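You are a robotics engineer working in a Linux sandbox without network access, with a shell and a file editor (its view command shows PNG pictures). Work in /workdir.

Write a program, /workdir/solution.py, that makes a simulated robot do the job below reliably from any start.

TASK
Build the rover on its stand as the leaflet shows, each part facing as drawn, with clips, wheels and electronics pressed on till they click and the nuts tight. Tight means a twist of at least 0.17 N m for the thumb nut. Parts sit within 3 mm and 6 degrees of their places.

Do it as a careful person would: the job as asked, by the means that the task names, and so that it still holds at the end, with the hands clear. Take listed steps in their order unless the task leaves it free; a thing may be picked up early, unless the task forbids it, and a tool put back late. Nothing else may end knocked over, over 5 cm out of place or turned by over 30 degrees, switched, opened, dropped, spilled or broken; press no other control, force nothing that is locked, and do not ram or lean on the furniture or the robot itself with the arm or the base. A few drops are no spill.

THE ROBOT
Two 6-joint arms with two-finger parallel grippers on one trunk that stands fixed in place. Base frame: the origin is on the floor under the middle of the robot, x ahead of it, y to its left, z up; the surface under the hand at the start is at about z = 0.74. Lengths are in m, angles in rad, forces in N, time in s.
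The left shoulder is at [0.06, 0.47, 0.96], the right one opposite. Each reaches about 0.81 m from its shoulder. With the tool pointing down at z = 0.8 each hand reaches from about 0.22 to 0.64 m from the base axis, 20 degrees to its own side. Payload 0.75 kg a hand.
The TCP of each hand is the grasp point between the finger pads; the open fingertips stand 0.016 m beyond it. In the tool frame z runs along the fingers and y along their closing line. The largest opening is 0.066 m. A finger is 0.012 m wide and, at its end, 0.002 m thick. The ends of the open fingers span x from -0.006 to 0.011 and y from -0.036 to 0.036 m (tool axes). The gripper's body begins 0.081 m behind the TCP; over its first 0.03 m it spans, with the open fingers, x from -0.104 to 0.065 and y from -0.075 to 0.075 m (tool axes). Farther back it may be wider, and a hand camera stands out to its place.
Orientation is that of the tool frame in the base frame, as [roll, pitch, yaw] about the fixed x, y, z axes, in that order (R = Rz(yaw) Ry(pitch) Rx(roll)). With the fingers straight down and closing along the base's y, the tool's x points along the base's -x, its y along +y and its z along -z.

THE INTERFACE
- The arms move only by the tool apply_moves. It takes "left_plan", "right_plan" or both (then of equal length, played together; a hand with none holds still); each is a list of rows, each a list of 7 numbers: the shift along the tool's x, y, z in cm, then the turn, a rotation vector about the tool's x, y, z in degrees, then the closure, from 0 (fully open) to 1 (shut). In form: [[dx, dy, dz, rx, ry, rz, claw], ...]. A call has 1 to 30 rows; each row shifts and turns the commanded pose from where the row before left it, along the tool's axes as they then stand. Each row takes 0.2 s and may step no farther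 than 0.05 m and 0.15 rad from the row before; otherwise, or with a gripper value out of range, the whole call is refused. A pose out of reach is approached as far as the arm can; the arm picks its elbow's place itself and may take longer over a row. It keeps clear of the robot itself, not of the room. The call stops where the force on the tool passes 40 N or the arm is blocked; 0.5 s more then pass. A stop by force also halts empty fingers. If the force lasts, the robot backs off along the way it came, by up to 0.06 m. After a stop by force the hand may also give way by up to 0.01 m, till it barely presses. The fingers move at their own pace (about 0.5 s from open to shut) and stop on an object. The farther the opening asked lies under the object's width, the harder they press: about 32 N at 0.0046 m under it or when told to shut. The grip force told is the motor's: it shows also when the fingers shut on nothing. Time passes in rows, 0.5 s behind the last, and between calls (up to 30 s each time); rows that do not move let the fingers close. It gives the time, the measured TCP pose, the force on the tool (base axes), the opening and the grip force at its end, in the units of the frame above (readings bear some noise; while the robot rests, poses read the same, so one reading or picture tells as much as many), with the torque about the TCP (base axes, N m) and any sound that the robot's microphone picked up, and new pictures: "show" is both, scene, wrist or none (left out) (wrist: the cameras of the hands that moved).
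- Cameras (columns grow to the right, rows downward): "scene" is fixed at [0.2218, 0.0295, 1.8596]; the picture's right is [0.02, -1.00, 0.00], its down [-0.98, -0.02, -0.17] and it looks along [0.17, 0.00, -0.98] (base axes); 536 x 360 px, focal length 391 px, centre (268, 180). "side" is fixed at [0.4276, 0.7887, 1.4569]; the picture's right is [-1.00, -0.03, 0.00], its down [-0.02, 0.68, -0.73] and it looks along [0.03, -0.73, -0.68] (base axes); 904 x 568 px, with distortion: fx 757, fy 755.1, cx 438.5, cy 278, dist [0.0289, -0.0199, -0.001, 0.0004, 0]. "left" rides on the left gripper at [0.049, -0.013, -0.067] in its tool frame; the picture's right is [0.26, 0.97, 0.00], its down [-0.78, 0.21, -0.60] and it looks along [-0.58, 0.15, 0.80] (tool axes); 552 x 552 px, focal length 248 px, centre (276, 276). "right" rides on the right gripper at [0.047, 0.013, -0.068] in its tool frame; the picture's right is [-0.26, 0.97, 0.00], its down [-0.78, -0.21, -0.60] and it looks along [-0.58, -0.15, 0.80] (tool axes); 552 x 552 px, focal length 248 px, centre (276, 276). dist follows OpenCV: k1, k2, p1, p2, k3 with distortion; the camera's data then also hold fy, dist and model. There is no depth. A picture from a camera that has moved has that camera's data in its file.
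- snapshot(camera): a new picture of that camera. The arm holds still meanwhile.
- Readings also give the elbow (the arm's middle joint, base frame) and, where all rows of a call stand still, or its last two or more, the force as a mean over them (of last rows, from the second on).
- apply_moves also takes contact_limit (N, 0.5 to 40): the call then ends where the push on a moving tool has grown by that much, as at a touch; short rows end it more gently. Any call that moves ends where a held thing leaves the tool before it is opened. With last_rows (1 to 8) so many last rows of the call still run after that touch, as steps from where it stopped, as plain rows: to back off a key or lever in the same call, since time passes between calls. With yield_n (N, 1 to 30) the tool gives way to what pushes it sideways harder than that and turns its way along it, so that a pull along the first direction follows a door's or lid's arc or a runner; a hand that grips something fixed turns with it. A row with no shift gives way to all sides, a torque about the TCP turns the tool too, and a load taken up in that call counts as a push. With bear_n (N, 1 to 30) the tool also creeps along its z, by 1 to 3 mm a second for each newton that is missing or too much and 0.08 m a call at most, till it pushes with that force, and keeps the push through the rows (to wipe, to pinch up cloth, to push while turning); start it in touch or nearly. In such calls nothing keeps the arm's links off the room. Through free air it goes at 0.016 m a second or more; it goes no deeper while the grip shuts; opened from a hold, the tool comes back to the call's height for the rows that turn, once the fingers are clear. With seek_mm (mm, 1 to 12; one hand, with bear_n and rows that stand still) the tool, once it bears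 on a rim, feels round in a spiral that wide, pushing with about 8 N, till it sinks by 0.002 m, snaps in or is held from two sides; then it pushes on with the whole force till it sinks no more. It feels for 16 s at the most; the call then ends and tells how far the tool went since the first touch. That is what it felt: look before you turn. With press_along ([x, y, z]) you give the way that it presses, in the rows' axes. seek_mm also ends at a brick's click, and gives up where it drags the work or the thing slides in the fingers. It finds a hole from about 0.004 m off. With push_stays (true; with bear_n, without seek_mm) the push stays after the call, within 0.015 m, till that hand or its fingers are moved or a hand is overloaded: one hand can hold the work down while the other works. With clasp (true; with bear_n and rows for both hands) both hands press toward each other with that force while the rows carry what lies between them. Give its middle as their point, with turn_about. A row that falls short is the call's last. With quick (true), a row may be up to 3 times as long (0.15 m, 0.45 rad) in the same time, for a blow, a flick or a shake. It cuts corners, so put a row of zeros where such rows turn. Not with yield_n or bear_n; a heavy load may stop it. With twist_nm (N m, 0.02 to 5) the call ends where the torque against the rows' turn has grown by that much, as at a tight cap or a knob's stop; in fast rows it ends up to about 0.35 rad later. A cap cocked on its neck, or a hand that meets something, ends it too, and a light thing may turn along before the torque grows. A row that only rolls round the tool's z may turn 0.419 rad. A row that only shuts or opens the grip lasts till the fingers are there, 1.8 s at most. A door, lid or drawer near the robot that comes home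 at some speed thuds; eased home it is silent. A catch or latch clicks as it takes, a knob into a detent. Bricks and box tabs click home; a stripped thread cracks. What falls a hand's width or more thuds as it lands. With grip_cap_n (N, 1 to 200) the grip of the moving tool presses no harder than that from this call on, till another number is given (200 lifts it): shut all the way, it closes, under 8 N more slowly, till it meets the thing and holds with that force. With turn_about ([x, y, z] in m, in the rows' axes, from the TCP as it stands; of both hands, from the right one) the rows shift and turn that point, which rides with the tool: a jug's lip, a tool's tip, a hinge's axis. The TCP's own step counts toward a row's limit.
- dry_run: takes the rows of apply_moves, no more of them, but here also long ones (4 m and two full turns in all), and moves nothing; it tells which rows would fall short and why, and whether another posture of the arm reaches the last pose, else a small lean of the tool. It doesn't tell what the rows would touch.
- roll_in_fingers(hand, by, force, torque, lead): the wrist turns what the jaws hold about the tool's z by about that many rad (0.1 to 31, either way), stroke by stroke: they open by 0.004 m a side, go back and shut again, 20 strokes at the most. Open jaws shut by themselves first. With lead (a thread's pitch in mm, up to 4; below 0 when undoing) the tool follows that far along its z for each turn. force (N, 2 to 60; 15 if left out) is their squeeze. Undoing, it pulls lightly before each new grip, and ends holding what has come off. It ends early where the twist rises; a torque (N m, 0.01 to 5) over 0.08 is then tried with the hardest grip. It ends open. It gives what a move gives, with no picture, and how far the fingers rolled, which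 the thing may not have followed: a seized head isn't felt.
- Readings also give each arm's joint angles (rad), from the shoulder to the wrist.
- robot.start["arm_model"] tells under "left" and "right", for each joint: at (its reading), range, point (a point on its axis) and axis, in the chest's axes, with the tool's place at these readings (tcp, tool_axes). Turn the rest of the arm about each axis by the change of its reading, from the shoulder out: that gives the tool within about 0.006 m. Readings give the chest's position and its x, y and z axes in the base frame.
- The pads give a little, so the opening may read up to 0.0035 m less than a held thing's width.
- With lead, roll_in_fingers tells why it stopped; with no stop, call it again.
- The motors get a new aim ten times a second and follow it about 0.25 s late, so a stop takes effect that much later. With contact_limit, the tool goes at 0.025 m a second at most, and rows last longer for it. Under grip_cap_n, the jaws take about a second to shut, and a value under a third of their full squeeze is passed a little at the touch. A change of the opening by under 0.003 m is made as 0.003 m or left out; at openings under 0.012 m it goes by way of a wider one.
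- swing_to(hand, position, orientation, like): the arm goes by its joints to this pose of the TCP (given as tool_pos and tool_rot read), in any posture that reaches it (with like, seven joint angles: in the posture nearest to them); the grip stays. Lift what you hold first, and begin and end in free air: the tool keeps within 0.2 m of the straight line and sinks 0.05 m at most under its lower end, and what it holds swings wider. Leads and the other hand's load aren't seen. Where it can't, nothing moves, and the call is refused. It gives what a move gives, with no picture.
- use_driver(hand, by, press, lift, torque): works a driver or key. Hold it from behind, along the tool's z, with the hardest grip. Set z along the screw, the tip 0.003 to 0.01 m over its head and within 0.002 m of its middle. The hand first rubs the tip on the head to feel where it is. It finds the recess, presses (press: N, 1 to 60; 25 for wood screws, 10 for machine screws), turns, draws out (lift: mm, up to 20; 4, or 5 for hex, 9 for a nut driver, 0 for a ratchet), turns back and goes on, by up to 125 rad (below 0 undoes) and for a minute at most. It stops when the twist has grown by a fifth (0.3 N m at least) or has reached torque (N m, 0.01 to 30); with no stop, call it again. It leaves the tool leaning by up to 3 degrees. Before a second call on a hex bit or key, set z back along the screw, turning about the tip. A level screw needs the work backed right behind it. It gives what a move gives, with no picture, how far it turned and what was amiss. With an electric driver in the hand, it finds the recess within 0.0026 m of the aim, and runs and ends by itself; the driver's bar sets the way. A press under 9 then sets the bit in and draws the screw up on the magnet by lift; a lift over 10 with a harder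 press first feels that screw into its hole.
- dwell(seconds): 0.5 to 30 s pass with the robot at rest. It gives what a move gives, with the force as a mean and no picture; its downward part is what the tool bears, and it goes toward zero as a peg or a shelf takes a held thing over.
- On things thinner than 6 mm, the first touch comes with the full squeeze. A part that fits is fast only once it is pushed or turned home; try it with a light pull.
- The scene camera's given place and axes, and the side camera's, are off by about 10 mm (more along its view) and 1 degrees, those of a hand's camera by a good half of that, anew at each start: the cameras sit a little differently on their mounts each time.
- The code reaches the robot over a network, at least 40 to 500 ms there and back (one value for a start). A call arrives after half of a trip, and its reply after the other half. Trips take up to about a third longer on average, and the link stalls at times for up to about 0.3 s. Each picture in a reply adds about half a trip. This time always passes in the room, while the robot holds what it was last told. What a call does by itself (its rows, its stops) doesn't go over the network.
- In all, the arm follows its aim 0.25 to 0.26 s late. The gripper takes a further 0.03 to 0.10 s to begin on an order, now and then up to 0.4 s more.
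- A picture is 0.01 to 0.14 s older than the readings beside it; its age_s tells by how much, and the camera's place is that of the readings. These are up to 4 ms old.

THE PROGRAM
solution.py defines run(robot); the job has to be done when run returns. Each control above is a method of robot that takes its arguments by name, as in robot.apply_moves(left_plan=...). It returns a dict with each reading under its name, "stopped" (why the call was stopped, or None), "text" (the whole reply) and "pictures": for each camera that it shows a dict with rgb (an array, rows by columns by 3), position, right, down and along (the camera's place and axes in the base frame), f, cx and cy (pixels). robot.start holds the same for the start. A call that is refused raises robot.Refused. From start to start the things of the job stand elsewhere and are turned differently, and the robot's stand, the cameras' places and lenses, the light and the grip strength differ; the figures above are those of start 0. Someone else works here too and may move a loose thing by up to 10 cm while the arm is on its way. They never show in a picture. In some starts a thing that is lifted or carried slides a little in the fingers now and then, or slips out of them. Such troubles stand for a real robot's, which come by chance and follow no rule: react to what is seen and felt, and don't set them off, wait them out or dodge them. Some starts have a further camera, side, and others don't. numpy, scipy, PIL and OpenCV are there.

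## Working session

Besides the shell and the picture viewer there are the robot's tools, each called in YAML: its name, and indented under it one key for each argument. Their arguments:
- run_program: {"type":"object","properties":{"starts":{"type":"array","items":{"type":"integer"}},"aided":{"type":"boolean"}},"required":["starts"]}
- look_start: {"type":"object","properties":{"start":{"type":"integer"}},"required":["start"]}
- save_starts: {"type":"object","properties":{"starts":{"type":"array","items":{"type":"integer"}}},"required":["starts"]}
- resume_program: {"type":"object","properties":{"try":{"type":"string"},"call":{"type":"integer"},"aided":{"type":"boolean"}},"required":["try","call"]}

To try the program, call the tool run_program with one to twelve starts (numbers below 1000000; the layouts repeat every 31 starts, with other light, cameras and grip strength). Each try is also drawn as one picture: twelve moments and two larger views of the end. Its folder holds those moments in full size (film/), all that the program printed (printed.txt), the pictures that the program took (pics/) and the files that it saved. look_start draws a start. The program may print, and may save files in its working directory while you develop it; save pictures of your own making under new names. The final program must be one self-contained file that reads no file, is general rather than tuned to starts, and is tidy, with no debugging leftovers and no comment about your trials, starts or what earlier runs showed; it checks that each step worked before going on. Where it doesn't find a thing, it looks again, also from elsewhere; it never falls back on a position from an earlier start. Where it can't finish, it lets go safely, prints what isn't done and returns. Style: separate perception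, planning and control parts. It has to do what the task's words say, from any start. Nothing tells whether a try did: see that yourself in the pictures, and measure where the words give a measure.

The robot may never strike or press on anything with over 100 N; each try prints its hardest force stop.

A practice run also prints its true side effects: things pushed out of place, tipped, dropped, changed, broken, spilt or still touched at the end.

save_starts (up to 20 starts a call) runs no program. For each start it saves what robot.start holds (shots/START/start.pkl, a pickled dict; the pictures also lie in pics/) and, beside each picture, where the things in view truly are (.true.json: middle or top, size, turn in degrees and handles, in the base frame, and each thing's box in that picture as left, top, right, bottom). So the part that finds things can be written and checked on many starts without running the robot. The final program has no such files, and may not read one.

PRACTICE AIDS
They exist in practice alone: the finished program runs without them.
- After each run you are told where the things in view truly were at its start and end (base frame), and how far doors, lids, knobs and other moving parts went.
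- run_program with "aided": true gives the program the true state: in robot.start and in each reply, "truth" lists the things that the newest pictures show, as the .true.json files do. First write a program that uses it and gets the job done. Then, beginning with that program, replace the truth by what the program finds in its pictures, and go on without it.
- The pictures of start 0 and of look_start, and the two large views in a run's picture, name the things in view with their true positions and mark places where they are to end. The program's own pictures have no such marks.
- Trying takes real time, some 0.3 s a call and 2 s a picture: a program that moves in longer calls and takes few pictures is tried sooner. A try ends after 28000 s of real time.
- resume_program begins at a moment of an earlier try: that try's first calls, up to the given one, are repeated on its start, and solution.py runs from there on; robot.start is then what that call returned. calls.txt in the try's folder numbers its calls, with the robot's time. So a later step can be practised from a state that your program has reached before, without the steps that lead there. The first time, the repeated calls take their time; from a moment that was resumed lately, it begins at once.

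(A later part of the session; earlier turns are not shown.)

```bash
cd /workdir && cat src/a_geometry.py src/b_models.py
```

```text
"""Builds the rover kit on its stand.

Lengths are in mm and angles in rad; poses are 4 x 4 matrices in the robot's base frame.
Parts: geometry, models of the kit, perception, planning, control, and the job itself.
"""
import copy
import functools
import itertools

import cv2
import numpy as np
from scipy.spatial import ConvexHull
from scipy.spatial.transform import Rotation

# ======================================================================================
# Geometry
# ======================================================================================

DEG = np.pi / 180
EX, EY, EZ = np.eye(3)
TABLE_Z = 740.0


def norm(v):
    return float(np.linalg.norm(v))


def unit(v):
    v = np.asarray(v, float)
    return v / np.maximum(np.linalg.norm(v, axis=-1, keepdims=True), 1e-12)


def rot(vector):
    """Rotation matrix of a rotation vector."""
    return cv2.Rodrigues(np.asarray(vector, float))[0]


def rotvec(matrix):
    return Rotation.from_matrix(matrix[:3, :3]).as_rotvec()


def angle_between(a, b):
    return float(np.arccos(np.clip(unit(a) @ unit(b), -1, 1)))


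def turn_onto(a, b):
    """The shortest rotation that takes direction a to direction b."""
    axis = np.cross(a, b)
    if norm(axis) < 1e-9:
        axis = np.cross(a, EX if abs(unit(a)[0]) < 0.9 else EY)
    return rot(unit(axis) * angle_between(a, b))


def pose(position=(0, 0, 0), rotation=np.eye(3)):
    T = np.eye(4)
    T[:3, :3], T[:3, 3] = rotation, position
    return T


def spin(vector, about=(0, 0, 0)):
    """Rigid turn by a rotation vector about a point."""
    R = rot(vector)
    return pose(np.asarray(about, float) - R @ about, R)


def inv(T):
    return pose(-T[:3, :3].T @ T[:3, 3], T[:3, :3].T)


def apply(T, points):
    return np.asarray(points, float) @ T[:3, :3].T + T[:3, 3]


def orthonormal(R):
    u, _, v = np.linalg.svd(R)
    return u @ v


def twist(step, about):
    """Rigid motion of a 6-vector (shift, turn about a point)."""
    return pose(step[:3]) @ spin(step[3:], about)


def carried_along(points, origins, axes):
    """Shift and turn at points for a unit turn about each axis."""
    return np.concatenate([np.cross(axes, points - origins), axes], -1)


def lever(offset):
    """Takes a small shift and turn at one point of a body to those at another."""
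    L = np.eye(6)
    L[:3, 3:] = np.cross(np.eye(3), offset).T
    return L


def gap(A, B):
    """Shift and turn, in the outer frame, that lead from pose A to pose B."""
    return np.r_[B[:3, 3] - A[:3, 3], rotvec(B[:3, :3] @ A[:3, :3].T)]


def blend(A, B, share):
    return twist(gap(A, B) * share, A[:3, 3]) @ A


def wrap(angle):
    return (angle + np.pi) % (2 * np.pi) - np.pi


def along(axis, u, v, w):
    """Points from coordinates across (u, v) and along (w) a named axis."""
    u, v, w = np.broadcast_arrays(u, v, w)
    order = {"x": (w, u, v), "y": (u, w, v), "z": (u, v, w)}[axis]
    return np.stack(order, -1).reshape(-1, 3).astype(float)


def box(x, y, z):
    return np.array(list(itertools.product(x, y, z)), float)


def lathe(profile, at=(0, 0), axis="z", sides=16):
    """Corners of a round body, from (radius, height) pairs."""
    a = np.arange(sides) * 2 * np.pi / sides
    r, h = np.array(profile, float).T[:, :, None]
    r = r * 2 / (1 + np.cos(np.pi / sides))
    return along(axis, at[0] + r * np.cos(a), at[1] + r * np.sin(a), h)


def rod(radius, span, at=(0, 0), axis="z", sides=16):
    return lathe([(radius, span[0]), (radius, span[1])], at, axis, sides)


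def slab(half_x, half_y, radius, z):
    """Corners of a plate with rounded corners."""
    a = (np.arange(4)[:, None] + np.linspace(0, 1, 5)).ravel() * np.pi / 2
    sx, sy = np.repeat([1, -1, -1, 1], 5), np.repeat([1, 1, -1, -1], 5)
    x, y = sx * (half_x - radius) + radius * np.cos(a), sy * (half_y - radius) + radius * np.sin(a)
    return along("z", x, y, np.array(z, float)[:, None])


class Solid:
    """A convex body of one material."""

    def __init__(self, corners, material):
        self.corners, self.material = corners, material
        hull = ConvexHull(corners)
        _, first = np.unique(hull.equations.round(5), axis=0, return_index=True)
        self.normals, self.offsets = hull.equations[first, :3], hull.equations[first, 3]
        self.centre = (corners.min(0) + corners.max(0)) / 2
        self.radius = np.linalg.norm(corners - self.centre, axis=1).max()
        self.edges = []
        for f, (triangle, beside) in enumerate(zip(hull.simplices, hull.neighbors)):
            for k, g in enumerate(beside):
                n1, n2 = hull.equations[f, :3], hull.equations[g, :3]
                if g > f and n1 @ n2 < 0.99999:
                    self.edges.append((triangle[k - 1], triangle[k - 2], n1, n2))


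class Shape:
    """A rigid thing made of convex solids, with points spread along its edges."""

    def __init__(self, pieces, spacing=2.0):
        self.pieces, self.solids = pieces, [Solid(corners, material) for corners, material in pieces]
        self.corners = np.vstack([s.corners for s in self.solids])
        self.low, self.high = self.corners.min(0), self.corners.max(0)
        self.centre = (self.low + self.high) / 2
        self.radius = np.linalg.norm(self.corners - self.centre, axis=1).max()
        self.centres = np.array([s.centre for s in self.solids])
        self.radii = np.array([s.radius for s in self.solids])
        rows, start = [], 0
        for number, solid in enumerate(self.solids):
            for i, j, n1, n2 in solid.edges:
                length = norm(solid.corners[i] - solid.corners[j])
                count = max(1, round(length / spacing))
                if length > 0.3:
                    rows += [(start + i, start + j, number, (k + 0.5) / count, length / count, *n1, *n2)
                             for k in range(count)]
            start += len(solid.corners)
        rows = np.array(rows)
        self.ends, self.owner = rows[:, :2].astype(int), rows[:, 2].astype(int)
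        self.share, self.length = rows[:, 3:4], rows[:, 4]
        self.n1, self.n2 = rows[:, 5:8], rows[:, 8:11]
        a, b = self.corners[self.ends[:, 0]], self.corners[self.ends[:, 1]]
        self.points, self.tangents = a + (b - a) * self.share, unit(b - a)
        self.sharp = (self.n1 * self.n2).sum(1) < np.cos(35 * DEG)
        self.probes = np.vstack([self.corners, self.points])
        self.planes = np.vstack([np.c_[s.normals, s.offsets] for s in self.solids])
        self.faces = np.array([len(s.normals) for s in self.solids])

    def distances(self, points, chosen=None):
        """How far points (own frame) lie outside each solid, or each chosen one; never more than it really is."""
        chosen = np.ones(len(self.solids), bool) if chosen is None else chosen
        planes, faces = self.planes[np.repeat(chosen, self.faces)], self.faces[chosen]
        return np.maximum.reduceat(planes[:, :3] @ points.T + planes[:, 3:], np.cumsum(faces) - faces, axis=0)

    def cast(self, origin, rays):
        """Distance, solid and normal of the first hit of unit rays (own frame)."""
        distance, owner = np.full(len(rays), np.inf), np.full(len(rays), -1)
        normal = np.zeros((len(rays), 3))
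        to = self.centres - origin
        ahead = to @ rays.T
        near = ((to ** 2).sum(1) - self.radii ** 2)[:, None] < ahead * np.abs(ahead)
        for number in np.flatnonzero(near.any(1)):
            solid, index = self.solids[number], np.flatnonzero(near[number])
            slope = rays[index] @ solid.normals.T
            slope[np.abs(slope) < 1e-12] = 1e-12
            t = -(solid.normals @ origin + solid.offsets) / slope
            entry = np.where(slope < 0, t, -np.inf)
            face = entry.argmax(1)
            first = entry[np.arange(len(index)), face]
            hit = (first < np.where(slope > 0, t, np.inf).min(1)) & (first > 0) & (first < distance[index])
            index = index[hit]
            distance[index], owner[index], normal[index] = first[hit], number, solid.normals[face[hit]]
        return distance, owner, normal
# ======================================================================================
# Models of the kit. The rover's frame: x across, y to the rear, z up from the chassis plate.
# ======================================================================================

SIDES = (-1, 1)
POSTS = [(43, 73.5), (-43, 73.5), (38, -71.5), (-38, -71.5)]
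STAND_HEIGHT, PLATE = 40.0, 4.0


def mark(radius, z, at=(0, 0)):
    """The mouth of a hole in a level face."""
    return rod(radius, (z, z + 0.05), at, sides=12), "hole"


def stand_pieces():
    top = STAND_HEIGHT
    pieces = [(box((-27, 27), (-45.5, 74.5), (0, top)), "wood"), (box((-45, 45), (-35.5, 64.5), (0, 3.5)), "white")]
    pieces += [(lathe([(r, top), (r, top + 9.5), (r - 1.4, top + 13)], (0, y), sides=12), "metal")
               for r, y in ((2.4, 2.5), (3.9, 62.5))]
    return pieces + [mark(3.1, 3.5, (37 * k, y)) for k in SIDES for y in (-25.5, 54.5)]


def chassis_pieces():
    pieces = [(slab(52.5, 83.5, 9, (-PLATE, 0)), "blue"), mark(2.3, 0, (0, 2.5)), mark(3.95, 0, (0, 62.5)),
              (rod(8, (-21, -PLATE), (0, -68)), "other")]
    for at in POSTS:
        pieces += [(rod(2.2, (0, 45.6), at, sides=12), "blue"),
                   (lathe([(2.47, 45.6), (2.47, 60.7), (1.5, 62.2)], at, sides=12), "metal")]
    for k in SIDES:
        walls = [((36, 38.6), (-60.1, -14.9), 8.5), ((22.3, 36), (-60.1, -57.5), 8.5), ((22.3, 36), (-17.5, -14.9), 8.5),
                 ((28.8, 49.3), (-11.9, -9.5), 7.2), ((28.8, 49.3), (61.5, 63.9), 7.2)]
        walls += [(x, y, 7.2) for x in ((26.4, 28.8), (49.3, 51.7)) for y in ((-11.9, 13.6), (31.3, 63.9))]
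        pieces += [(box(k * np.array(x), y, (0, height)), "blue") for x, y, height in walls]
    return pieces


def deck_pieces():
    pieces = [(slab(52.5, 83.5, 9, (-PLATE, 0)), "white"), (box((-22, 22), (-13.5, -3.5), (18, 27.6)), "black"),
              (rod(9, (0, 8.4), (0, -37.5)), "black"), mark(4.26, 8.4, (0, -37.5)),
              (box((-10.9, 10.9), (-74.4, -64.4), (0, 9.8)), "black"),
              (box((-6.2, 6.2), (-70.7, -68.1), (9.8, 9.85)), "hole")]
    pieces += [mark(2.9, 0, at) for at in POSTS]
    for k in SIDES:
        pieces += [(box((14 * k, 22 * k), (-13.5, -3.5), (0, 18)), "black")]
        for y in (16.5, 72.5):
            pieces += [(rod(3.5, (0, 4.8), (21 * k, y), sides=12), "metal"),
                       (lathe([(1.5, 4.8), (1.5, 9.4), (0.75, 10.9)], (21 * k, y), sides=8), "metal")]
    return pieces


def battery_pieces():
    return [(slab(35, 19, 4.3, (0, 20.4)), "green"), (box((-25, 25), (-13, 13), (20.4, 20.6)), "white")]


def motor_pieces():
    return [(box((-9.6, 9.6), (-12.8, 34.5), (-11, 11)), "yellow"), (rod(10.1, (-31.2, -12.8), axis="y"), "metal"),
            (rod(10.1, (-35, -31.2), axis="y"), "black"),
            (lathe([(2.56, 9.6), (2.56, 25), (1.6, 27)], (23.6, 0), "x", 12), "white")]


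def clip_pieces():
    depth = (-7.6, 7.6)
    legs = [(np.vstack([box((9.9 * k, 13.3 * k), depth, (-15.2, 4.4)), box((11.1 * k, 13.3 * k), depth, (-17.6,))]), "red")
            for k in SIDES]
    return legs + [(box((-13.3, 13.3), depth, (4.4, 8.4)), "red"), (box((-6, 6), depth, (8.4, 18)), "red")]


def wheel_pieces():
    """The axle lies along x; the spoked side faces +x."""
    return [(lathe([(30.2, -12.7), (32.5, -9.2), (32.5, 9.2), (30.2, 12.7)], axis="x", sides=32), "black"),
            (rod(24.3, (-12.8, 12.8), axis="x", sides=24), "yellow"), (rod(3, (-12.85, -12.8), axis="x"), "hole")]


def spacer_pieces():
    return [(rod(6, (-21, 21)), "metal"), mark(3.2, 21), mark(3.2, -21.05)]


def nut_pieces():
    return [(rod(12, (4, 13), sides=24), "brass"), (rod(7, (0, 4)), "brass"), mark(2.75, 13), mark(2.75, -0.05)]


def board_pieces():
    pieces = [(slab(26.7, 34, 3.3, (0, 1.6)), "green"), (box((-7.1, 7.1), (19.9, 34), (1.6, 12)), "white"),
              (box((-6.9, 6.9), (-8.9, 4.9), (1.6, 2.8)), "hole")]
    for k in SIDES:
        pieces += [(box((21.5 * k, 26.6 * k), (-22, 22), (1.6, 10.1)), "black")]
        pieces += [mark(1.9, 1.6, (21 * k, y)) for y in (-28, 28)]
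    return pieces


def sensor_pieces():
    blade = np.vstack([box((-6, 6), (-1.1, 1.1), (0, -6.5)), box((-5.3, 5.3), (-0.4, 0.4), (-8,))])
    pieces = [(box((-22.5, 22.5), (-0.8, 0.6), (5, 26)), "blue"), (box((-14, 14), (0.6, 1.9), (10, 21)), "black"),
              (box((-8, 8), (-2.1, 2.1), (0, 5)), "black"), (blade, "brass")]
    return pieces + [(rod(8, (-13, -0.8), (12.8 * k, 15.5), "y"), "metal") for k in SIDES]


def beacon_pieces():
    return [(rod(10.65, (0, 9)), "black"), (lathe([(10.25, 9), (10.25, 21), (8.15, 26)]), "orange"),
            (lathe([(2.6, -8), (3.7, -7), (3.7, 0)], sides=12), "black")]


def leaflet_pieces():
    sheet = box((0, 1.5), (-210, 210), (0, 297)) @ rot(30 * DEG * EY).T
    return [(sheet, "white")]


def peg_plate_pieces():
    pegs = [(rod(2, (8, 20), (25 * i, 28 * j), sides=8), "wood") for i in SIDES for j in SIDES]
    return pegs + [(box((-40, 40), (-45, 45), (0, 8)), "wood")]


def deck_rest_pieces():
    bars = [(box((-45, 45), (38 * k, 50 * k), (0, 12)), "wood") for k in SIDES]
    return bars + [(box((-6, 6), (-38, 38), (0, 4.5)), "wood")]


def socket_block_pieces():
    boxes = [((-45, -11), (-17, 17), (0, 12)), ((-11, 11), (-17, 17), (0, 6)), ((11, 45), (-17, 17), (0, 12)),
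             ((11, 45), (-14, -7.5), (12, 18.5))]
    return [(box(*spans), "wood") for spans in boxes]


class Kind:
    """A sort of part: its shape, the ways it can lie and the places where it can be pinched.

    clues: material, least and most area and height over the table of patches that give it away.
    downs: own directions that point down when it lies on the table, the usual ones first.
    pinches: middle, closing direction, width and cost of each pair of faces that the fingers can take.
    axle: its axis, if it is round; halves: axes about which half a turn changes nothing.
    perches: heights of its origin at which it may be found upright on a holder; cradle: the box of the first one.
    leans: by the number of a way to lie, a turn (own axes) with which it may be let go and still sinks into it.
    """

    def __init__(self, name, pieces, clues=(), downs=(-EZ,), pinches=(), axle=None, halves=(), perches=(), cradle=None,
                 leans=()):
        self.name, self.clues, self.pinches, self.axle, self.leans = name, clues, pinches, axle, dict(leans)
        self.shape, self.body = Shape(pieces, 2.0), Shape([piece for piece in pieces if piece[1] != "hole"], 4.0)
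        self.flips = [np.eye(4)] + [spin(np.pi * axis) for axis in halves]
        spins = [np.eye(4)] if axle is None else [spin(k * 15 * DEG * axle) for k in range(24)]
        self.symmetries = np.array([flip @ turn for flip in self.flips for turn in spins])
        self.rests = [self.resting(unit(down)) for down in downs]
        self.perches = [pose((0, 0, TABLE_Z + height)) for height in perches]
        self.cradle = cradle and Shape([(box(*cradle), "wood")], 8)

    def resting(self, down):
        """The pose, over the base's origin, in which it lies on the table on its face in this direction."""
        planes = ConvexHull(self.body.corners).equations
        centre = self.body.centre if self.axle is None else self.axle * (self.axle @ self.body.centre)
        face = planes[np.argmax(planes[:, :3] @ down / -(planes[:, :3] @ centre + planes[:, 3]))]
        R = turn_onto(face[:3], -EZ)
        return pose([*-(R @ centre)[:2], TABLE_Z - face[3]], R)

    def grounded(self, T):
        """A pose raised or lowered till it just touches the table."""
        return pose((0, 0, TABLE_Z - apply(T, self.body.corners)[:, 2].min())) @ T

    def headings(self, T, count):
        """A level pose turned to so many headings, or to one if that makes no difference."""
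        upright = self.axle is not None and abs(T[2, :3] @ self.axle) > 0.9
        return [spin(2 * np.pi * k / count * EZ) @ T for k in range(1 if upright else count)]

    def stances(self):
        """The poses, over the base's origin, in which it may be found."""
        count = int(np.clip(self.shape.radius * 0.7, 18, 60))
        return [T for level in self.perches[:1] + self.rests for T in self.headings(level, count)]

    def nearest(self, T, wanted):
        """Of all poses that look just like T, the one turned most like another."""
        poses = [T @ flip for flip in self.flips]
        if self.axle is not None:
            poses = [pose(P[:3, 3], turn_onto(wanted[:3, :3] @ self.axle, P[:3, :3] @ self.axle) @ wanted[:3, :3])
                     for P in poses]
        return max(poses, key=lambda P: (P[:3, :3] * wanted[:3, :3]).sum())

    def settled(self, T, levels=None):
        """The pose nearest to T in which it lies on the table or a holder, or as in one of the given poses."""
        options = []
        for rest, flip in itertools.product(levels or self.rests + self.perches, self.flips):
            up = (rest @ flip)[2, :3]
            if self.axle is not None:
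                lengthwise = up @ self.axle
                across = unit(T[2, :3] - self.axle * (T[2, :3] @ self.axle) + 1e-9 * EY)
                up = lengthwise * self.axle + np.sqrt(max(0.0, 1 - lengthwise ** 2)) * across
            options.append((norm([rest[2, 3] - T[2, 3], *100 * (up - T[2, :3])]), rest[2, 3], up))
        _, height, up = min(options, key=lambda option: option[0])
        return pose([*T[:2, 3], height], turn_onto(T[:3, :3] @ up, EZ) @ T[:3, :3])


STAND = Kind("stand", stand_pieces())
LEAFLET = Kind("leaflet", leaflet_pieces(), downs=[], perches=[0])
PEG_PLATE = Kind("peg plate", peg_plate_pieces(), [("wood", 2500, 12000, 8)], halves=[EZ])
DECK_REST = Kind("deck rest", deck_rest_pieces(), [("wood", 1200, 6000, 10)], halves=[EZ])
SOCKET_BLOCK = Kind("socket block", socket_block_pieces(), [("wood", 1200, 6000, 10)])
CHASSIS = Kind("chassis", chassis_pieces(), [("blue", 4000, 35000, 25)], perches=[23.7], cradle=((-45, 45), (-55, 75), (0, 18)),
               pinches=[((0, 2, 5), EX, 57.6, 0), ((0, 2, 6.6), EX, 57.6, 0.5)])
DECK = Kind("upper deck", deck_pieces(), [("black", 200, 3000, 25)], perches=[16], cradle=((-45, 45), (-55, 55), (0, 11)),
            pinches=[((0, -8.5, 22), EY, 10, 0.3), ((0, -8.5, 19), EX, 44, 0)])
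BATTERY = Kind("battery", battery_pieces(), [("green", 300, 5500, 15)], halves=[EZ],
               pinches=[((0, 0, 11), EY, 38, 0)] + [((x, 0, 15), EY, 38, 0.03 * abs(x)) for x in (-20, -10, 10, 20)])
MOTOR = Kind("motor", motor_pieces(), [("yellow", 400, 4000, 14)], [-EZ, EZ, -EX],
             [((0, -4, z), EX, 19.2, 0) for z in (-3, 3)] + [((0, -4, 0), EZ, 22, 0.2)])
CLIP = Kind("clip", clip_pieces(), [("red", 120, 2000, 9)], [EY, -EZ, EX], halves=[EZ],
            pinches=[((0, 0, 3), EX, 26.6, 0), ((0, 0, 14), EX, 12, 0.4), ((0, 0, 11), EY, 15.2, 0.2)]
            + [((0, 2 * k, 11.2), EZ, 13.6, 1.5) for k in SIDES])
WHEEL = Kind("wheel", wheel_pieces(), [("black", 650, 8500, 38)], [-EZ, EX, -EX],
             [((0, 0, 20), EX, 25.6, 0), ((0, 0, 26), EX, 25.6, 0.2)], axle=EX, perches=[36], cradle=((-21, 21), (-30, 30), (0, 11)))
SPACER = Kind("spacer", spacer_pieces(), [("hole", 3, 70, 42), ("hole", 3, 70, 50), ("metal", 200, 1000, 7)], [-EZ, EX],
              [((0, 0, 12), EX, 12, 0), ((0, 0, 17), EX, 12, 0.5), ((0, 0, 0), EX, 12, 0.3)], axle=EZ, halves=[EX], perches=[29, 24.7])
NUT = Kind("thumb nut", nut_pieces(), [("hole", 3, 60, 13), ("brass", 100, 1150, 9)], [-EZ, EZ],
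           [((0, 0, 8.5), EX, 24, 0)], axle=EZ)
BOARD = Kind("board", board_pieces(), [("green", 500, 7000, 3)],
             pinches=[((0, 0, 7), EX, 53.3, 0), ((0, 0, 8.6), EX, 53.3, 0.3)] + [((0, 14 * k, 8.3), EX, 53.3, 0.7) for k in SIDES])
SENSOR = Kind("sensor", sensor_pieces(), [("blue", 100, 3000, 12)], [-EY, EY, (0, -0.4, 1)],
              [((0, -6, 15.5), EX, 41.6, 0), ((0, -2.5, 15.5), EX, 45, 0.3)]
              + [((17 * k, -2, 15.5), EZ, 21, 2) for k in SIDES], leans={1: -25 * DEG * EX})
BEACON = Kind("beacon", beacon_pieces(), [("orange", 110, 1500, 12)], [EX, EZ], [((0, 0, 11), EX, 20.8, 0)], axle=EZ)

HOLDERS = [PEG_PLATE, SOCKET_BLOCK, DECK_REST]
KIT = {CHASSIS: 1, DECK: 1, WHEEL: 2, BATTERY: 1, MOTOR: 2, BOARD: 1, CLIP: 2, BEACON: 1, SENSOR: 1, NUT: 4, SPACER: 4}


class Seat:
    """A part's place on the rover.

    host: the kind that carries it; T: its pose in the host's frame; way: the direction in which it goes on.
    depth: how far it goes from the first touch; tips: its points that touch first.
    fix: how it is made fast: "drop", "click", "squeeze" or "screw"; crown: its point that takes a push.
    """

    def __init__(self, kind, host, T, depth, tips, fix="drop", crown=None, way=-EZ):
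        self.kind, self.host, self.T, self.depth, self.way = kind, host, T, depth, way
        self.tips, self.fix, self.crown = np.array(tips, float), fix, crown


def assembly_steps():
    """The leaflet's steps, each a list of seats."""
    return [
        [Seat(CHASSIS, STAND, pose((0, 0, STAND_HEIGHT + PLATE)), 13, [(0, 2.5, -PLATE), (0, 62.5, -PLATE)])],
        [Seat(BATTERY, CHASSIS, pose((0, -37.5, 0)), 8.5, box((-33, 33), (-17, 17), (0,)))],
        [Seat(MOTOR, CHASSIS, pose((39.05 * k, 26, 11), rot((k - 1) * np.pi / 2 * EY)), 7.2,
              [(0, -35, -11 * k), (0, 34.5, -11 * k)]) for k in SIDES],
        [Seat(CLIP, CHASSIS, pose((39.05 * k, 22.45, 17.6)), 22, box((-11, 11), (0,), (-17.6,)), "click", (0, 0, 18))
         for k in SIDES],
        [Seat(WHEEL, CHASSIS, pose((66.5 * k, 49.6, 11), rot((k - 1) * np.pi / 2 * EZ)), 12.4, [(-12.8, 0, 0)],
              "squeeze", way=-k * EX) for k in SIDES],
        [Seat(SPACER, CHASSIS, pose((*at, 21)), 62.2, [(0, 0, -21)]) for at in POSTS],
        [Seat(DECK, CHASSIS, pose((0, 0, 46)), 20.2, [(*at, -PLATE) for at in POSTS])],
        [Seat(NUT, CHASSIS, pose((*at, 46)), 16.2, [(0, 0, 0)], "screw") for at in POSTS],
        [Seat(BOARD, DECK, pose((0, 44.5, 4.8)), 6.1, box((-21, 21), (-28, 28), (0,)), "click", (0, -2, 2.8))],
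        [Seat(BEACON, DECK, pose((0, -37.5, 8.4)), 8, [(0, 0, -8)], "click", (0, 0, 26))],
        [Seat(SENSOR, DECK, pose((0, -69.4, 9.8)), 8, box((-6, 6), (0,), (-8,)), "click", (0, 0, 26))]]


def rover_shadow(wheels):
    """The space under and around the rover, in the stand's frame, with or without that of its wheels."""
    boxes = [box((-53, 53), (-84, 84), (0, 110))] + [box((-100, 100), (15, 84), (0, 90))] * wheels
    return Shape([(corners, "other") for corners in boxes], 8)
```

```bash
cd /workdir && cat src/b_zrobot.py src/c_vision.py
```

```text
# ======================================================================================
# Model of the robot
# ======================================================================================

HANDS = ("left", "right")
OPENING = 66.0
FINGERTIP, PAD = np.array([3.0, 0.0, 16.0]), np.array([3.0, 0.0, 12.0])


def turns(axis, angles):
    """Rotations about one coordinate axis."""
    R = np.zeros(np.shape(angles) + (3, 3))
    i, j = (axis + 1) % 3, (axis + 2) % 3
    R[..., axis, axis], R[..., i, i], R[..., j, j] = 1, np.cos(angles), np.cos(angles)
    R[..., j, i], R[..., i, j] = np.sin(angles), -np.sin(angles)
    return R


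class Chain:
    """Kinematics of one arm: waist, shoulder, elbow and a wrist of three joints. Works on batches."""

    AXES = (2, 1, 1, 2, 1, 2)
    LINKS = np.array([(0, 0, 0), (59.6, 0, 300), (0, 0, 300), (0, 0, 0), (0, 0, 0), (0, 0, 200)])
    LOW = np.array([-2.0, -1.7, 0.4, -2.95, 0.25, -2.97])
    HIGH = np.array([2.0, 1.205, 2.9, 2.95, 2.13, 2.97])
    MASSES = {1: (0.8, (20, 0, 200)), 2: (0.75, (0, 0, 170)), 5: (0.75, (-20, 0, 90))}

    def __init__(self, shoulder):
        self.shoulder = np.array(shoulder, float)

    def links(self, q):
        """A point on each joint's axis, the axes, the weight's torque about them (N m) and the tool's pose."""
        q = np.asarray(q, float)
        R, p = np.broadcast_to(np.eye(3), q.shape[:-1] + (3, 3)), np.broadcast_to(self.shoulder, q.shape[:-1] + (3,))
        origins, axes, torque = np.zeros(q.shape + (3,)), np.zeros(q.shape + (3,)), np.zeros(q.shape)
        for j, axis in enumerate(self.AXES):
            origins[..., j, :], axes[..., j, :] = p, R[..., axis]
            R = R @ turns(axis, q[..., j])
            if j in self.MASSES:
                mass, centre = self.MASSES[j]
                lever = (p + R @ np.array(centre, float))[..., None, :] - origins
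                torque += 0.00981 * mass * (axes[..., 1] * lever[..., 0] - axes[..., 0] * lever[..., 1])
            p = p + R @ self.LINKS[j]
        T = np.zeros(q.shape[:-1] + (4, 4))
        T[..., :3, :3], T[..., :3, 3], T[..., 3, 3] = R, p, 1
        return origins, axes, torque, T

    def tool(self, q):
        return self.links(q)[3]

    def solve(self, T):
        """Joint angles for tool poses; a pose too far away gets a stretched elbow, which allows() rejects."""
        wrist = T[..., :3, 3] - self.LINKS[5, 2] * T[..., :3, 2] - self.shoulder
        upper, fore, crank = norm(self.LINKS[1]), self.LINKS[2, 2], np.arctan2(self.LINKS[1, 0], self.LINKS[1, 2])
        bend = np.arccos(np.clip(((wrist ** 2).sum(-1) - upper ** 2 - fore ** 2) / (2 * upper * fore), -1, 1))
        waist, elbow = np.arctan2(wrist[..., 1], wrist[..., 0]), bend + crank
        shoulder = (np.arctan2(np.hypot(wrist[..., 0], wrist[..., 1]), wrist[..., 2]) - crank
                    - np.arctan2(fore * np.sin(bend), upper + fore * np.cos(bend)))
        M = turns(1, -shoulder - elbow) @ turns(2, -waist) @ T[..., :3, :3]
        return np.stack([waist, shoulder, elbow, np.arctan2(M[..., 1, 2], M[..., 0, 2]),
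                         np.arccos(np.clip(M[..., 2, 2], -1, 1)), np.arctan2(M[..., 2, 1], -M[..., 2, 0])], -1)

    def allows(self, q):
        return ((q > self.LOW) & (q < self.HIGH)).all(-1)

    def strain(self, q):
        """How awkward postures are: close to a limit, stretched or with the wrist nearly straight."""
        room = np.minimum(q - self.LOW, self.HIGH - q)
        cost = (np.clip(1 - room / [0.2, 0.15, 0.35, 0.5, 0.4, 0.2], 0, 1) ** 2).sum(-1) + 0.1 * np.abs(q[..., 3])
        return np.where(self.allows(q), cost, np.inf)


def finger_pieces(opening, margin=0.0):
    """The tapering ends of both fingers, in the tool's frame."""
    wider = margin * np.array([-1, 1])
    return [(np.vstack([box((-2, 8) + wider, k * (opening / 2 + np.array([0.15, 1.75]) + wider), (16 + margin,)),
                        box((-18.6, 17.7) + 2 * wider, k * (opening / 2 + np.array([4.5, 22.2]) + 2 * wider), (-32,))]),
             "black") for k in SIDES]


def finger_root_pieces(opening):
    levels = [((-18.6, 17.7), (4.5, 22.2), -32), ((-25, 28), (5, 25), -41), ((-28, 28), (6, 25), -55),
              ((-20, 20), (3, 25), -73)]
    return [(np.vstack([box(x, k * (opening / 2 + np.array(y)), (z,)) for x, y, z in levels]), "black") for k in SIDES]


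def finger_shape(opening, margin=0.0):
    return Shape(finger_pieces(opening, margin), 1.5)


def finger_root_shape(opening):
    return Shape(finger_root_pieces(opening), 50)


@functools.lru_cache(maxsize=None)
def gripper_shape(hand, opening):
    """Fingers, rail, motor, wrist, the housing behind and the camera in front."""
    camera = -15 if hand == "left" else 15
    body = [box((-24, 24), (-78, 78), (-102, -70)), box((-38, 30), (-30, 30), (-225, -100)),
            np.vstack([box((-109,), (-26, 26), (-120, -86)), box((-36,), (-26, 26), (-145, -100))]),
            np.vstack([box((43, 70), (camera - 15, camera + 15), (-95, -64)),
                       box((22,), (camera - 7, camera + 7), (-90, -76))])]
    return Shape(finger_pieces(opening) + finger_root_pieces(opening) + [(corners, "black") for corners in body], 5)


@functools.lru_cache(maxsize=None)
def limb_shape():
    """Upper arm or forearm, from the joint at its root, in short lengths."""
    return Shape([(rod(42, (z, z + 40), sides=8), "black") for z in range(-20, 280, 40)], 50)


def trunk_shape():
    """The platform that carries the arms, and their feet."""
    feet = [(rod(105, (800, 990), (60, 470 * k)), "black") for k in SIDES]
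    return Shape(feet + [(box((-100, 182), (-680, 680), (760, 845)), "black")], 20)
# ======================================================================================
# Perception: pictures, and models fitted to them
# ======================================================================================

MATERIALS = ["blue", "green", "red", "yellow", "brass", "wood", "orange", "black", "white", "metal", "hole", "other"]
MATERIAL = {name: number for number, name in enumerate(MATERIALS)}
UNKNOWN = MATERIAL["other"]
# hue and its spread in degrees, and the saturations between which the colour becomes certain
HUES = {"blue": (222, 16, 0.06, 0.22), "green": (142, 22, 0.05, 0.18), "red": (0, 10, 0.12, 0.3),
        "yellow": (50, 7, 0.12, 0.4), "brass": (43, 8, 0.08, 0.25), "wood": (31, 7, 0.1, 0.25),
        "orange": (22, 8, 0.3, 0.5)}


def ramp(value, low, high):
    return np.clip((value - low) / (high - low), 0, 1)


def likeness(colours):
    """How much colours (the bare table being 1, 1, 1) look like each material."""
    r, g, b = np.moveaxis(colours, -1, 0)
    x, y, level = r - (g + b) / 2, (g - b) * 0.866, colours.max(-1)
    hue, saturation = np.arctan2(y, x), np.hypot(x, y) / (level + 0.15)
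    grey = 1 - ramp(saturation, 0.12, 0.25)
    table = {name: np.exp(-0.5 * (wrap(hue - centre * DEG) / (spread * DEG)) ** 2) * ramp(saturation, low, high)
             for name, (centre, spread, low, high) in HUES.items()}
    table["brass"] = np.maximum(table["brass"], ramp(colours.min(-1), 1.05, 1.3))
    table["black"] = grey * (1 - ramp(level, 0.4, 0.7))
    table["white"] = grey * ramp(level, 0.55, 1.05)
    table["metal"] = grey * ramp(level, 0.1, 0.3)
    table["hole"] = table["other"] = np.ones_like(level)
    return np.stack([table[name] for name in MATERIALS], -1).astype(np.float32)


class Frame:
    """A pose that a fit may adjust."""

    def __init__(self, T):
        self.T = np.array(T, float)


class Picture(Frame):
    """A camera's picture; T is the camera's pose (x right, y down, z along)."""

    SCALE = np.float32(8192)

    def __init__(self, data):
        super().__init__(pose(np.array(data["position"]) * 1000,
                              orthonormal(np.array([data["right"], data["down"], data["along"]]).T)))
        self.f, self.centre = float(data["f"]), np.array([data["cx"], data["cy"]]) - 0.5
        rgb = np.ascontiguousarray(data["rgb"])
        if data.get("dist") is not None:
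            lens = np.array([[self.f, 0, self.centre[0]], [0, data.get("fy", self.f), self.centre[1]], [0, 0, 1]])
            plain = lens.copy()
            plain[1, 1] = self.f
            rgb = cv2.undistort(rgb, lens, np.array(data["dist"], float), None, plain)
        self.rgb = rgb  #D
        self.size, self.hidden, self.riders = np.array(rgb.shape[1::-1]), np.zeros(rgb.shape[:2], np.uint8), []
        smooth = cv2.GaussianBlur(rgb.astype(np.float32), (0, 0), 0.6)
        self.levels = (smooth / self.table_colour(smooth) * self.SCALE).astype(np.uint16)

    def table_colour(self, smooth):
        v, u = np.mgrid[4:self.size[1]:8, 4:self.size[0]:8]
        uv = np.c_[u.ravel(), v.ravel()]
        colours, spot = smooth[uv[:, 1], uv[:, 0]] + 1, self.on_level(uv, TABLE_Z)
        usable = (np.ptp(colours, axis=1) < 0.3 * colours.max(1)) & (colours.mean(1) > 70)
        central = usable & (np.abs(spot[:, 0] - 480) < 260) & (np.abs(spot[:, 1]) < 600)
        colours = colours[central if central.sum() > 150 else usable]
        if len(colours) < 20:
            return np.full(3, 170, np.float32)
        level = colours.mean(1)
        return (np.median(colours / level[:, None], axis=0) * np.percentile(level, 65)).astype(np.float32)

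    def project(self, points):
        local = apply(inv(self.T), points)
        return local[..., :2] / np.maximum(local[..., 2:], 1e-3) * self.f + self.centre

    def rays(self, uv):
        flat = (np.asarray(uv, float) - self.centre) / self.f
        return unit(np.concatenate([flat, np.ones_like(flat[..., :1])], -1)) @ self.T[:3, :3].T

    def on_level(self, uv, z):
        rays = self.rays(uv)
        return self.T[:3, 3] + rays * ((z - self.T[2, 3]) / np.minimum(rays[..., 2], -1e-3))[..., None]

    def shows(self, uv, margin=2):
        inside = ((uv > margin) & (uv < self.size - 1 - margin)).all(-1)
        u, v = np.moveaxis(np.clip(np.rint(uv), 0, self.size - 1).astype(int), -1, 0)
        return inside & (self.hidden[v, u] == 0)

    def sample(self, uv):
        levels = cv2.remap(self.levels, uv.astype(np.float32), None, cv2.INTER_LINEAR, borderMode=cv2.BORDER_REPLICATE)
        return levels / self.SCALE

    def cover(self, things, margin):
        """The pixels that things cover, widened by a margin."""
        mask = np.zeros_like(self.hidden)
        for thing in things:
            for solid in thing.shape.solids:
                corners = apply(thing.T, solid.corners)
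                uv = self.project(corners[(corners - self.T[:3, 3]) @ self.T[:3, 2] > 2])
                if len(uv) > 2:
                    cv2.fillConvexPoly(mask, cv2.convexHull(np.clip(np.rint(uv), -9999, 9999).astype(np.int32)), 1)
        return cv2.dilate(mask, cv2.getStructuringElement(cv2.MORPH_ELLIPSE, (2 * margin + 1,) * 2))

    def share_seen(self, thing):
        """How much of a thing lies in the picture and outside its hidden parts."""
        points = apply(thing.T, thing.shape.points[::max(1, len(thing.shape.points) // 40)])
        return float((self.shows(self.project(points)) & ((points - self.T[:3, 3]) @ self.T[:3, 2] > 15)).mean())


class Thing(Frame):
    """A shape at a pose."""

    def __init__(self, shape, T, part=None):
        super().__init__(T)
        self.shape, self.part = shape, part


def cast(things, origin, rays):
    """First hits of unit rays: distance, thing, solid, material and normal."""
    distance, normal = np.full(len(rays), np.inf), np.zeros((len(rays), 3))
    which, solid, material = np.full(len(rays), -1), np.full(len(rays), -1), np.full(len(rays), UNKNOWN)
    for number, thing in enumerate(things):
        to = apply(thing.T, thing.shape.centre) - origin
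        ahead = rays @ to
        index = np.flatnonzero(to @ to - thing.shape.radius ** 2 < ahead * np.abs(ahead))
        if len(index):
            d, owner, n = thing.shape.cast(apply(inv(thing.T), origin), rays[index] @ thing.T[:3, :3])
            hit = d < distance[index]
            index, owner = index[hit], owner[hit]
            distance[index], which[index], solid[index] = d[hit], number, owner
            material[index] = np.array([MATERIAL[s.material] for s in thing.shape.solids])[owner]
            normal[index] = n[hit] @ thing.T[:3, :3].T
    return distance, which, solid, material, normal


class Outline:
    """The edges of one thing that a picture should show, and where they are found in it."""

    def __init__(self, picture, thing, others=(), most=900):
        self.picture, self.thing = picture, thing
        shape, eye = thing.shape, picture.T[:3, 3]
        to_eye = apply(inv(thing.T), eye) - shape.points
        front1, front2 = (shape.n1 * to_eye).sum(1) > 0, (shape.n2 * to_eye).sum(1) > 0
        index = np.flatnonzero((front1 != front2) | (front1 & shape.sharp))
        points = apply(thing.T, shape.points[index])
        index = index[picture.shows(picture.project(points)) & ((points - eye) @ picture.T[:3, 2] > 15)]
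        thinning = max(1.0, len(index) / (2 * most))
        index = index[np.arange(0, len(index) - 0.5, thinning).astype(int)]
        points = apply(thing.T, shape.points[index])
        uv = picture.project(points)
        tangent = picture.project(points + shape.tangents[index] @ thing.T[:3, :3].T) - uv
        length = np.linalg.norm(tangent, axis=1) * shape.length[index] * thinning
        normal = unit(tangent[:, ::-1] * [1, -1])
        riders = [Thing(rider.shape, picture.T @ rider.T) for rider in picture.riders]
        hits = cast([thing] + [o for o in others if o is not thing] + riders, eye,
                    picture.rays(np.vstack([uv + 0.6 * normal, uv - 0.6 * normal])))
        distance, which, solid, material, facing = (h.reshape(2, len(index), *h.shape[1:]) for h in hits)
        depth = np.linalg.norm(points - eye, axis=1)
        own = (which == 0) & (solid == shape.owner[index])
        slack = 0.7 + 2.5 * depth / picture.f
        seen = own.any(0) & (distance > depth - slack).all(0) & (length > 0.2)
        same = (material[0] == material[1]) & ((facing[0] * facing[1]).sum(1) > 0.85)
        step = np.ptp(np.minimum(distance, 1e4), axis=0) > 2 * slack
        keep = seen & (~same | step)
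        faint = np.where(same, 0.3, np.where(material[0] == material[1], 0.6, 1.0))
        faint = faint * np.where((np.abs(points[:, 2] - TABLE_Z) < 2.5) & (material == UNKNOWN).any(0), 0.4, 1)
        self.index, self.normal, self.material = index[keep], normal[keep], material[:, keep]
        self.weight = (np.minimum(length, 4) / 3 * faint)[keep]
        self.found, self.strength = np.zeros((keep.sum(), 1, 2)), np.zeros((keep.sum(), 1))

    def points(self):
        return apply(self.thing.T, self.thing.shape.points[self.index])

    def search(self, reach):
        """Collects the likely places of each edge point within reach pixels across it."""
        if not len(self.index):
            return
        uv, normal = self.picture.project(self.points()), self.normal
        offsets = np.arange(-reach - 2.5, reach + 2.6, 0.5)
        line = uv[:, None] + offsets[:, None] * normal[:, None]
        aside = (normal[:, ::-1] * [1, -1])[:, None]
        colours = sum(self.picture.sample(line + k * aside) for k in (-1, 0, 1)) / 3
        change = colours[:, 2:] - colours[:, :-2]
        tint = change - change.mean(-1, keepdims=True)
        slope = np.sqrt((change ** 2).mean(-1) + 3 * (tint ** 2).mean(-1))
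        before, here, after = slope[:, 2:-4], slope[:, 3:-3], slope[:, 4:-2]
        peak = (here > before) & (here >= after) & self.picture.shows(line[:, 4:-4], 1)
        best = np.argsort(-here * peak, axis=1)[:, :2 + int(reach / 2)]
        row = np.arange(len(uv))[:, None]
        before, here, after = before[row, best], here[row, best], after[row, best]
        place = offsets[best + 4] + 0.25 * np.clip((before - after) / np.minimum(before - 2 * here + after, -1e-6), -1, 1)
        plus, minus = colours[row, best + 7], colours[row, best + 1]
        floor = 0.012 + 0.03 * (plus + minus).mean(-1) / 2
        self.strength = peak[row, best] * here ** 2 / (here ** 2 + floor ** 2) * self.agreement(plus, minus)
        self.found = uv[:, None] + place[..., None] * normal[:, None]

    def agreement(self, plus, minus):
        """How well the colours on both sides of an edge suit the materials expected there."""
        row, (a, b) = np.arange(len(plus)), self.material
        on_plus, on_minus = likeness(plus), likeness(minus)
        darker = (minus.mean(-1) - plus.mean(-1)) / (minus.mean(-1) + plus.mean(-1) + 0.1)
        tone = np.array([{"black": -2, "hole": -1, "white": 1}.get(name, 0) for name in MATERIALS])
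        votes = np.sign(tone[b] - tone[a])[:, None] * np.clip(darker * 8, -1, 1) * 0.7
        for material, sign in ((a, 1), (b, -1)):
            coloured = (material < len(HUES))[:, None]
            votes = votes + coloured * sign * 2 * (on_plus[row, :, material] - on_minus[row, :, material])
        present = np.where((a == b)[:, None], np.maximum(on_plus[row, :, a], on_minus[row, :, a]),
                           on_plus[row, :, a] * 0.5 + on_minus[row, :, b] * 0.5)
        expected = np.where((a == b) | ((tone[a] == tone[b]) & (np.minimum(a, b) >= len(HUES))), 0.7, 0.3)
        return np.clip(expected[:, None] + votes, 0.03, 1) * (0.2 + 0.8 * ramp(present, 0.1, 0.7))

    def misses(self, spread):
        """Each point's distance to its likeliest place in the picture, and the trust in that place."""
        miss = ((self.found - self.picture.project(self.points())[:, None]) * self.normal[:, None]).sum(-1)
        trust = self.strength * np.exp(-0.5 * (miss / spread) ** 2)
        row, best = np.arange(len(miss)), trust.argmax(1)
        return miss[row, best], trust[row, best]

    def pull(self):
        """Pixels across the edge for each mm that its point moves."""
        local = apply(inv(self.picture.T), self.points())
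        inward = -(self.normal * local[:, :2]).sum(1) / local[:, 2]
        return (np.c_[self.normal, inward] * self.picture.f / local[:, 2:]) @ self.picture.T[:3, :3].T

    def quality(self):
        """The share of the expected edges that the picture bears out."""
        return float(self.weight @ self.misses(0.9)[1] / (self.weight.sum() + 1))

    def evidence(self):
        """The thing's pose as seen from the camera, and the information on it, in the thing's own axes."""
        (miss, trust), T = self.misses(0.7), self.thing.T
        pull, weight = self.pull() @ T[:3, :3], np.sqrt(trust * self.weight) / 0.8
        rows = np.c_[pull, np.cross(self.thing.shape.points[self.index], pull)] * weight[:, None]
        information = rows.T @ rows
        step = np.linalg.solve(information + np.diag(np.repeat([4.0, 0.08], 3) ** -2), rows.T @ (miss * weight))
        return inv(self.picture.T) @ T @ pose(step[:3], rot(step[3:])), information


class Tie:
    """What is known of a frame's pose beforehand: relative to another frame, or to the base."""

    def __init__(self, frame, shift, turn, to=None, at=None):
        """shift, turn: how far it may be off, at the origin and in the axes of the pose at (else at its own origin)."""
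        self.frame, self.to = frame, to or Frame(np.eye(4))
        self.relative = inv(self.to.T) @ frame.T
        at = pose(frame.T[:3, 3]) if at is None else at
        spread = np.r_[np.broadcast_to(shift, 3), np.broadcast_to(turn, 3)]
        self.weights = np.kron(np.eye(2), at[:3, :3].T) / spread[:, None] @ lever(at[:3, 3] - frame.T[:3, 3])


class Fit:
    """Adjusts frames so that the edges of things fall on their edges in pictures."""

    def __init__(self, sights, ties, others=()):
        self.sights, self.ties = sights, ties
        self.frames = list({id(t.frame): t.frame for t in ties}.values())
        self.slot = {id(f): slice(6 * k, 6 * k + 6) for k, f in enumerate(self.frames)}
        self.others = list({id(t): t for t in [*others, *(thing for _, thing in sights)]}.values())
        self.outlines, self.information = [], np.eye(6 * len(self.frames))

    def run(self, reach=6, most=900):
        while True:
            self.outlines = [Outline(picture, thing, self.others, most) for picture, thing in self.sights]
            for outline in self.outlines:
                outline.search(max(reach, 2))
            for share in (0.6, 0.5, 0.4, 0.3):
                self.step(max(reach * share, 0.6))
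            if reach <= 2:
                return self
            reach = max(reach * 0.5, 2)

    def rows(self, outline, spread):
        miss, trust = outline.misses(spread)
        pull, points = outline.pull(), outline.points()
        rows = np.zeros((len(miss), 6 * len(self.frames)))
        for frame, sign in ((outline.thing, 1), (outline.picture, -1)):
            if id(frame) in self.slot:
                rows[:, self.slot[id(frame)]] = sign * np.c_[pull, np.cross(points - frame.T[:3, 3], pull)]
        weight = np.sqrt(trust * outline.weight) / (1.3 * spread)
        return rows * weight[:, None], miss * weight

    def tie_rows(self, tie):
        rows = np.zeros((6, 6 * len(self.frames)))
        rows[:, self.slot[id(tie.frame)]] = np.eye(6)
        if id(tie.to) in self.slot:
            rows[:, self.slot[id(tie.to)]] = -lever(tie.frame.T[:3, 3] - tie.to.T[:3, 3])
        return tie.weights @ rows, tie.weights @ gap(tie.frame.T, tie.to.T @ tie.relative)

    def step(self, spread):
        blocks = [self.rows(o, spread) for o in self.outlines if len(o.index)] + [self.tie_rows(t) for t in self.ties]
        self.information = sum(a.T @ a for a, _ in blocks)
        change = np.linalg.solve(self.information, sum(a.T @ b for a, b in blocks))
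        for frame in self.frames:
            frame.T = twist(change[self.slot[id(frame)]], frame.T[:3, 3]) @ frame.T

    def quality(self, thing):
        """The share of a thing's expected edges that was found, and their length in pixels."""
        outlines = [o for o in self.outlines if o.thing is thing]
        lengths = np.array([3 * o.weight.sum() for o in outlines])
        return float(lengths @ [o.quality() for o in outlines] / (lengths.sum() + 1e-6)), float(lengths.sum())


class Matcher:
    """Slides outlines over a part of a picture to find where they match best."""

    def __init__(self, picture, middle, half, slack=1.2):
        self.picture, self.half = picture, int(half)
        self.corner = np.rint(middle).astype(int) - self.half
        v, u = np.mgrid[:2 * self.half + 1, :2 * self.half + 1]
        uv = np.stack([u, v], -1) + self.corner
        colours, shown = picture.sample(uv), picture.shows(uv, 0)
        du, dv = cv2.Sobel(colours, -1, 1, 0) / 8, cv2.Sobel(colours, -1, 0, 1) / 8
        slopes = [np.sqrt(((du * np.cos(a) + dv * np.sin(a)) ** 2).mean(-1)) for a in np.arange(8) * np.pi / 8]
        floor = 0.008 + 0.02 * colours.mean(-1)
        self.edges = []
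        for k in range(8):
            edge = np.maximum(slopes[k] - slopes[k - 4], 0)
            edge = np.where(shown, edge ** 2 / (edge ** 2 + floor ** 2), 0.3).astype(np.float32)
            self.edges.append(cv2.GaussianBlur(edge, (0, 0), slack))
        self.looks = np.where(shown, np.moveaxis(likeness(colours), -1, 0), 0.3).astype(np.float32)

    def best_shift(self, outline, reach):
        """The best score of an outline and its shift in pixels."""
        uv = self.picture.project(outline.points()) - self.corner
        turn = np.rint(np.arctan2(outline.normal[:, 1], outline.normal[:, 0]) / np.pi * 8).astype(int) % 8
        spots = np.rint([uv, uv + 1.8 * outline.normal, uv - 1.8 * outline.normal]).astype(int)
        spots = np.clip(spots, reach, 2 * self.half - reach)
        total = np.zeros((2 * reach + 1,) * 2, np.float32)
        for k, (a, b) in enumerate(outline.material.T):
            here, plus, minus = ((slice(v - reach, v + reach + 1), slice(u - reach, u + reach + 1))
                                 for u, v in spots[:, k])
            if a == UNKNOWN:
                a, b, plus, minus = b, a, minus, plus
            if b != UNKNOWN:
                colour = (self.looks[a][plus] + self.looks[b][minus]) / 2
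            elif a < len(HUES) or a == MATERIAL["black"]:
                colour = self.looks[a][plus] * (1 - 0.8 * self.looks[a][minus])
            else:
                colour = self.looks[a][plus]
            total += outline.weight[k] * (self.edges[turn[k]][here] + 0.2) * (colour + 0.15)
        v, u = np.unravel_index(total.argmax(), total.shape)
        return float(total[v, u] / (outline.weight.sum() + 3)), np.array([u - reach, v - reach])


def match_poses(picture, shape, poses, reach, others=(), level=True):
    """Ranks poses of a shape, each shifted by up to reach mm (on its level, or across the view)."""
    middles = np.array([apply(T, shape.centre) for T in poses])
    local = apply(inv(picture.T), middles.mean(0))
    if local[2] < 20:
        return []
    scale = picture.f / local[2]
    pixels = int(np.clip(reach * scale, 2, 90))
    extent = (shape.radius + np.linalg.norm(middles - middles.mean(0), axis=1).max()) * scale * norm(local) / local[2]
    matcher = Matcher(picture, picture.project(middles.mean(0)), min(extent + pixels + 6, 420))
    ranked = []
    for T, middle in zip(poses, middles):
        outline = Outline(picture, Thing(shape, T), others, most=70)
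        if len(outline.index) > 5:
            score, shift = matcher.best_shift(outline, pixels)
            uv, eye = picture.project(middle) + shift, picture.T[:3, 3]
            moved = picture.on_level(uv, middle[2]) if level else eye + picture.rays(uv) * norm(middle - eye)
            ranked.append((score, pose(moved - middle) @ T))
    return sorted(ranked, key=lambda entry: -entry[0])
```

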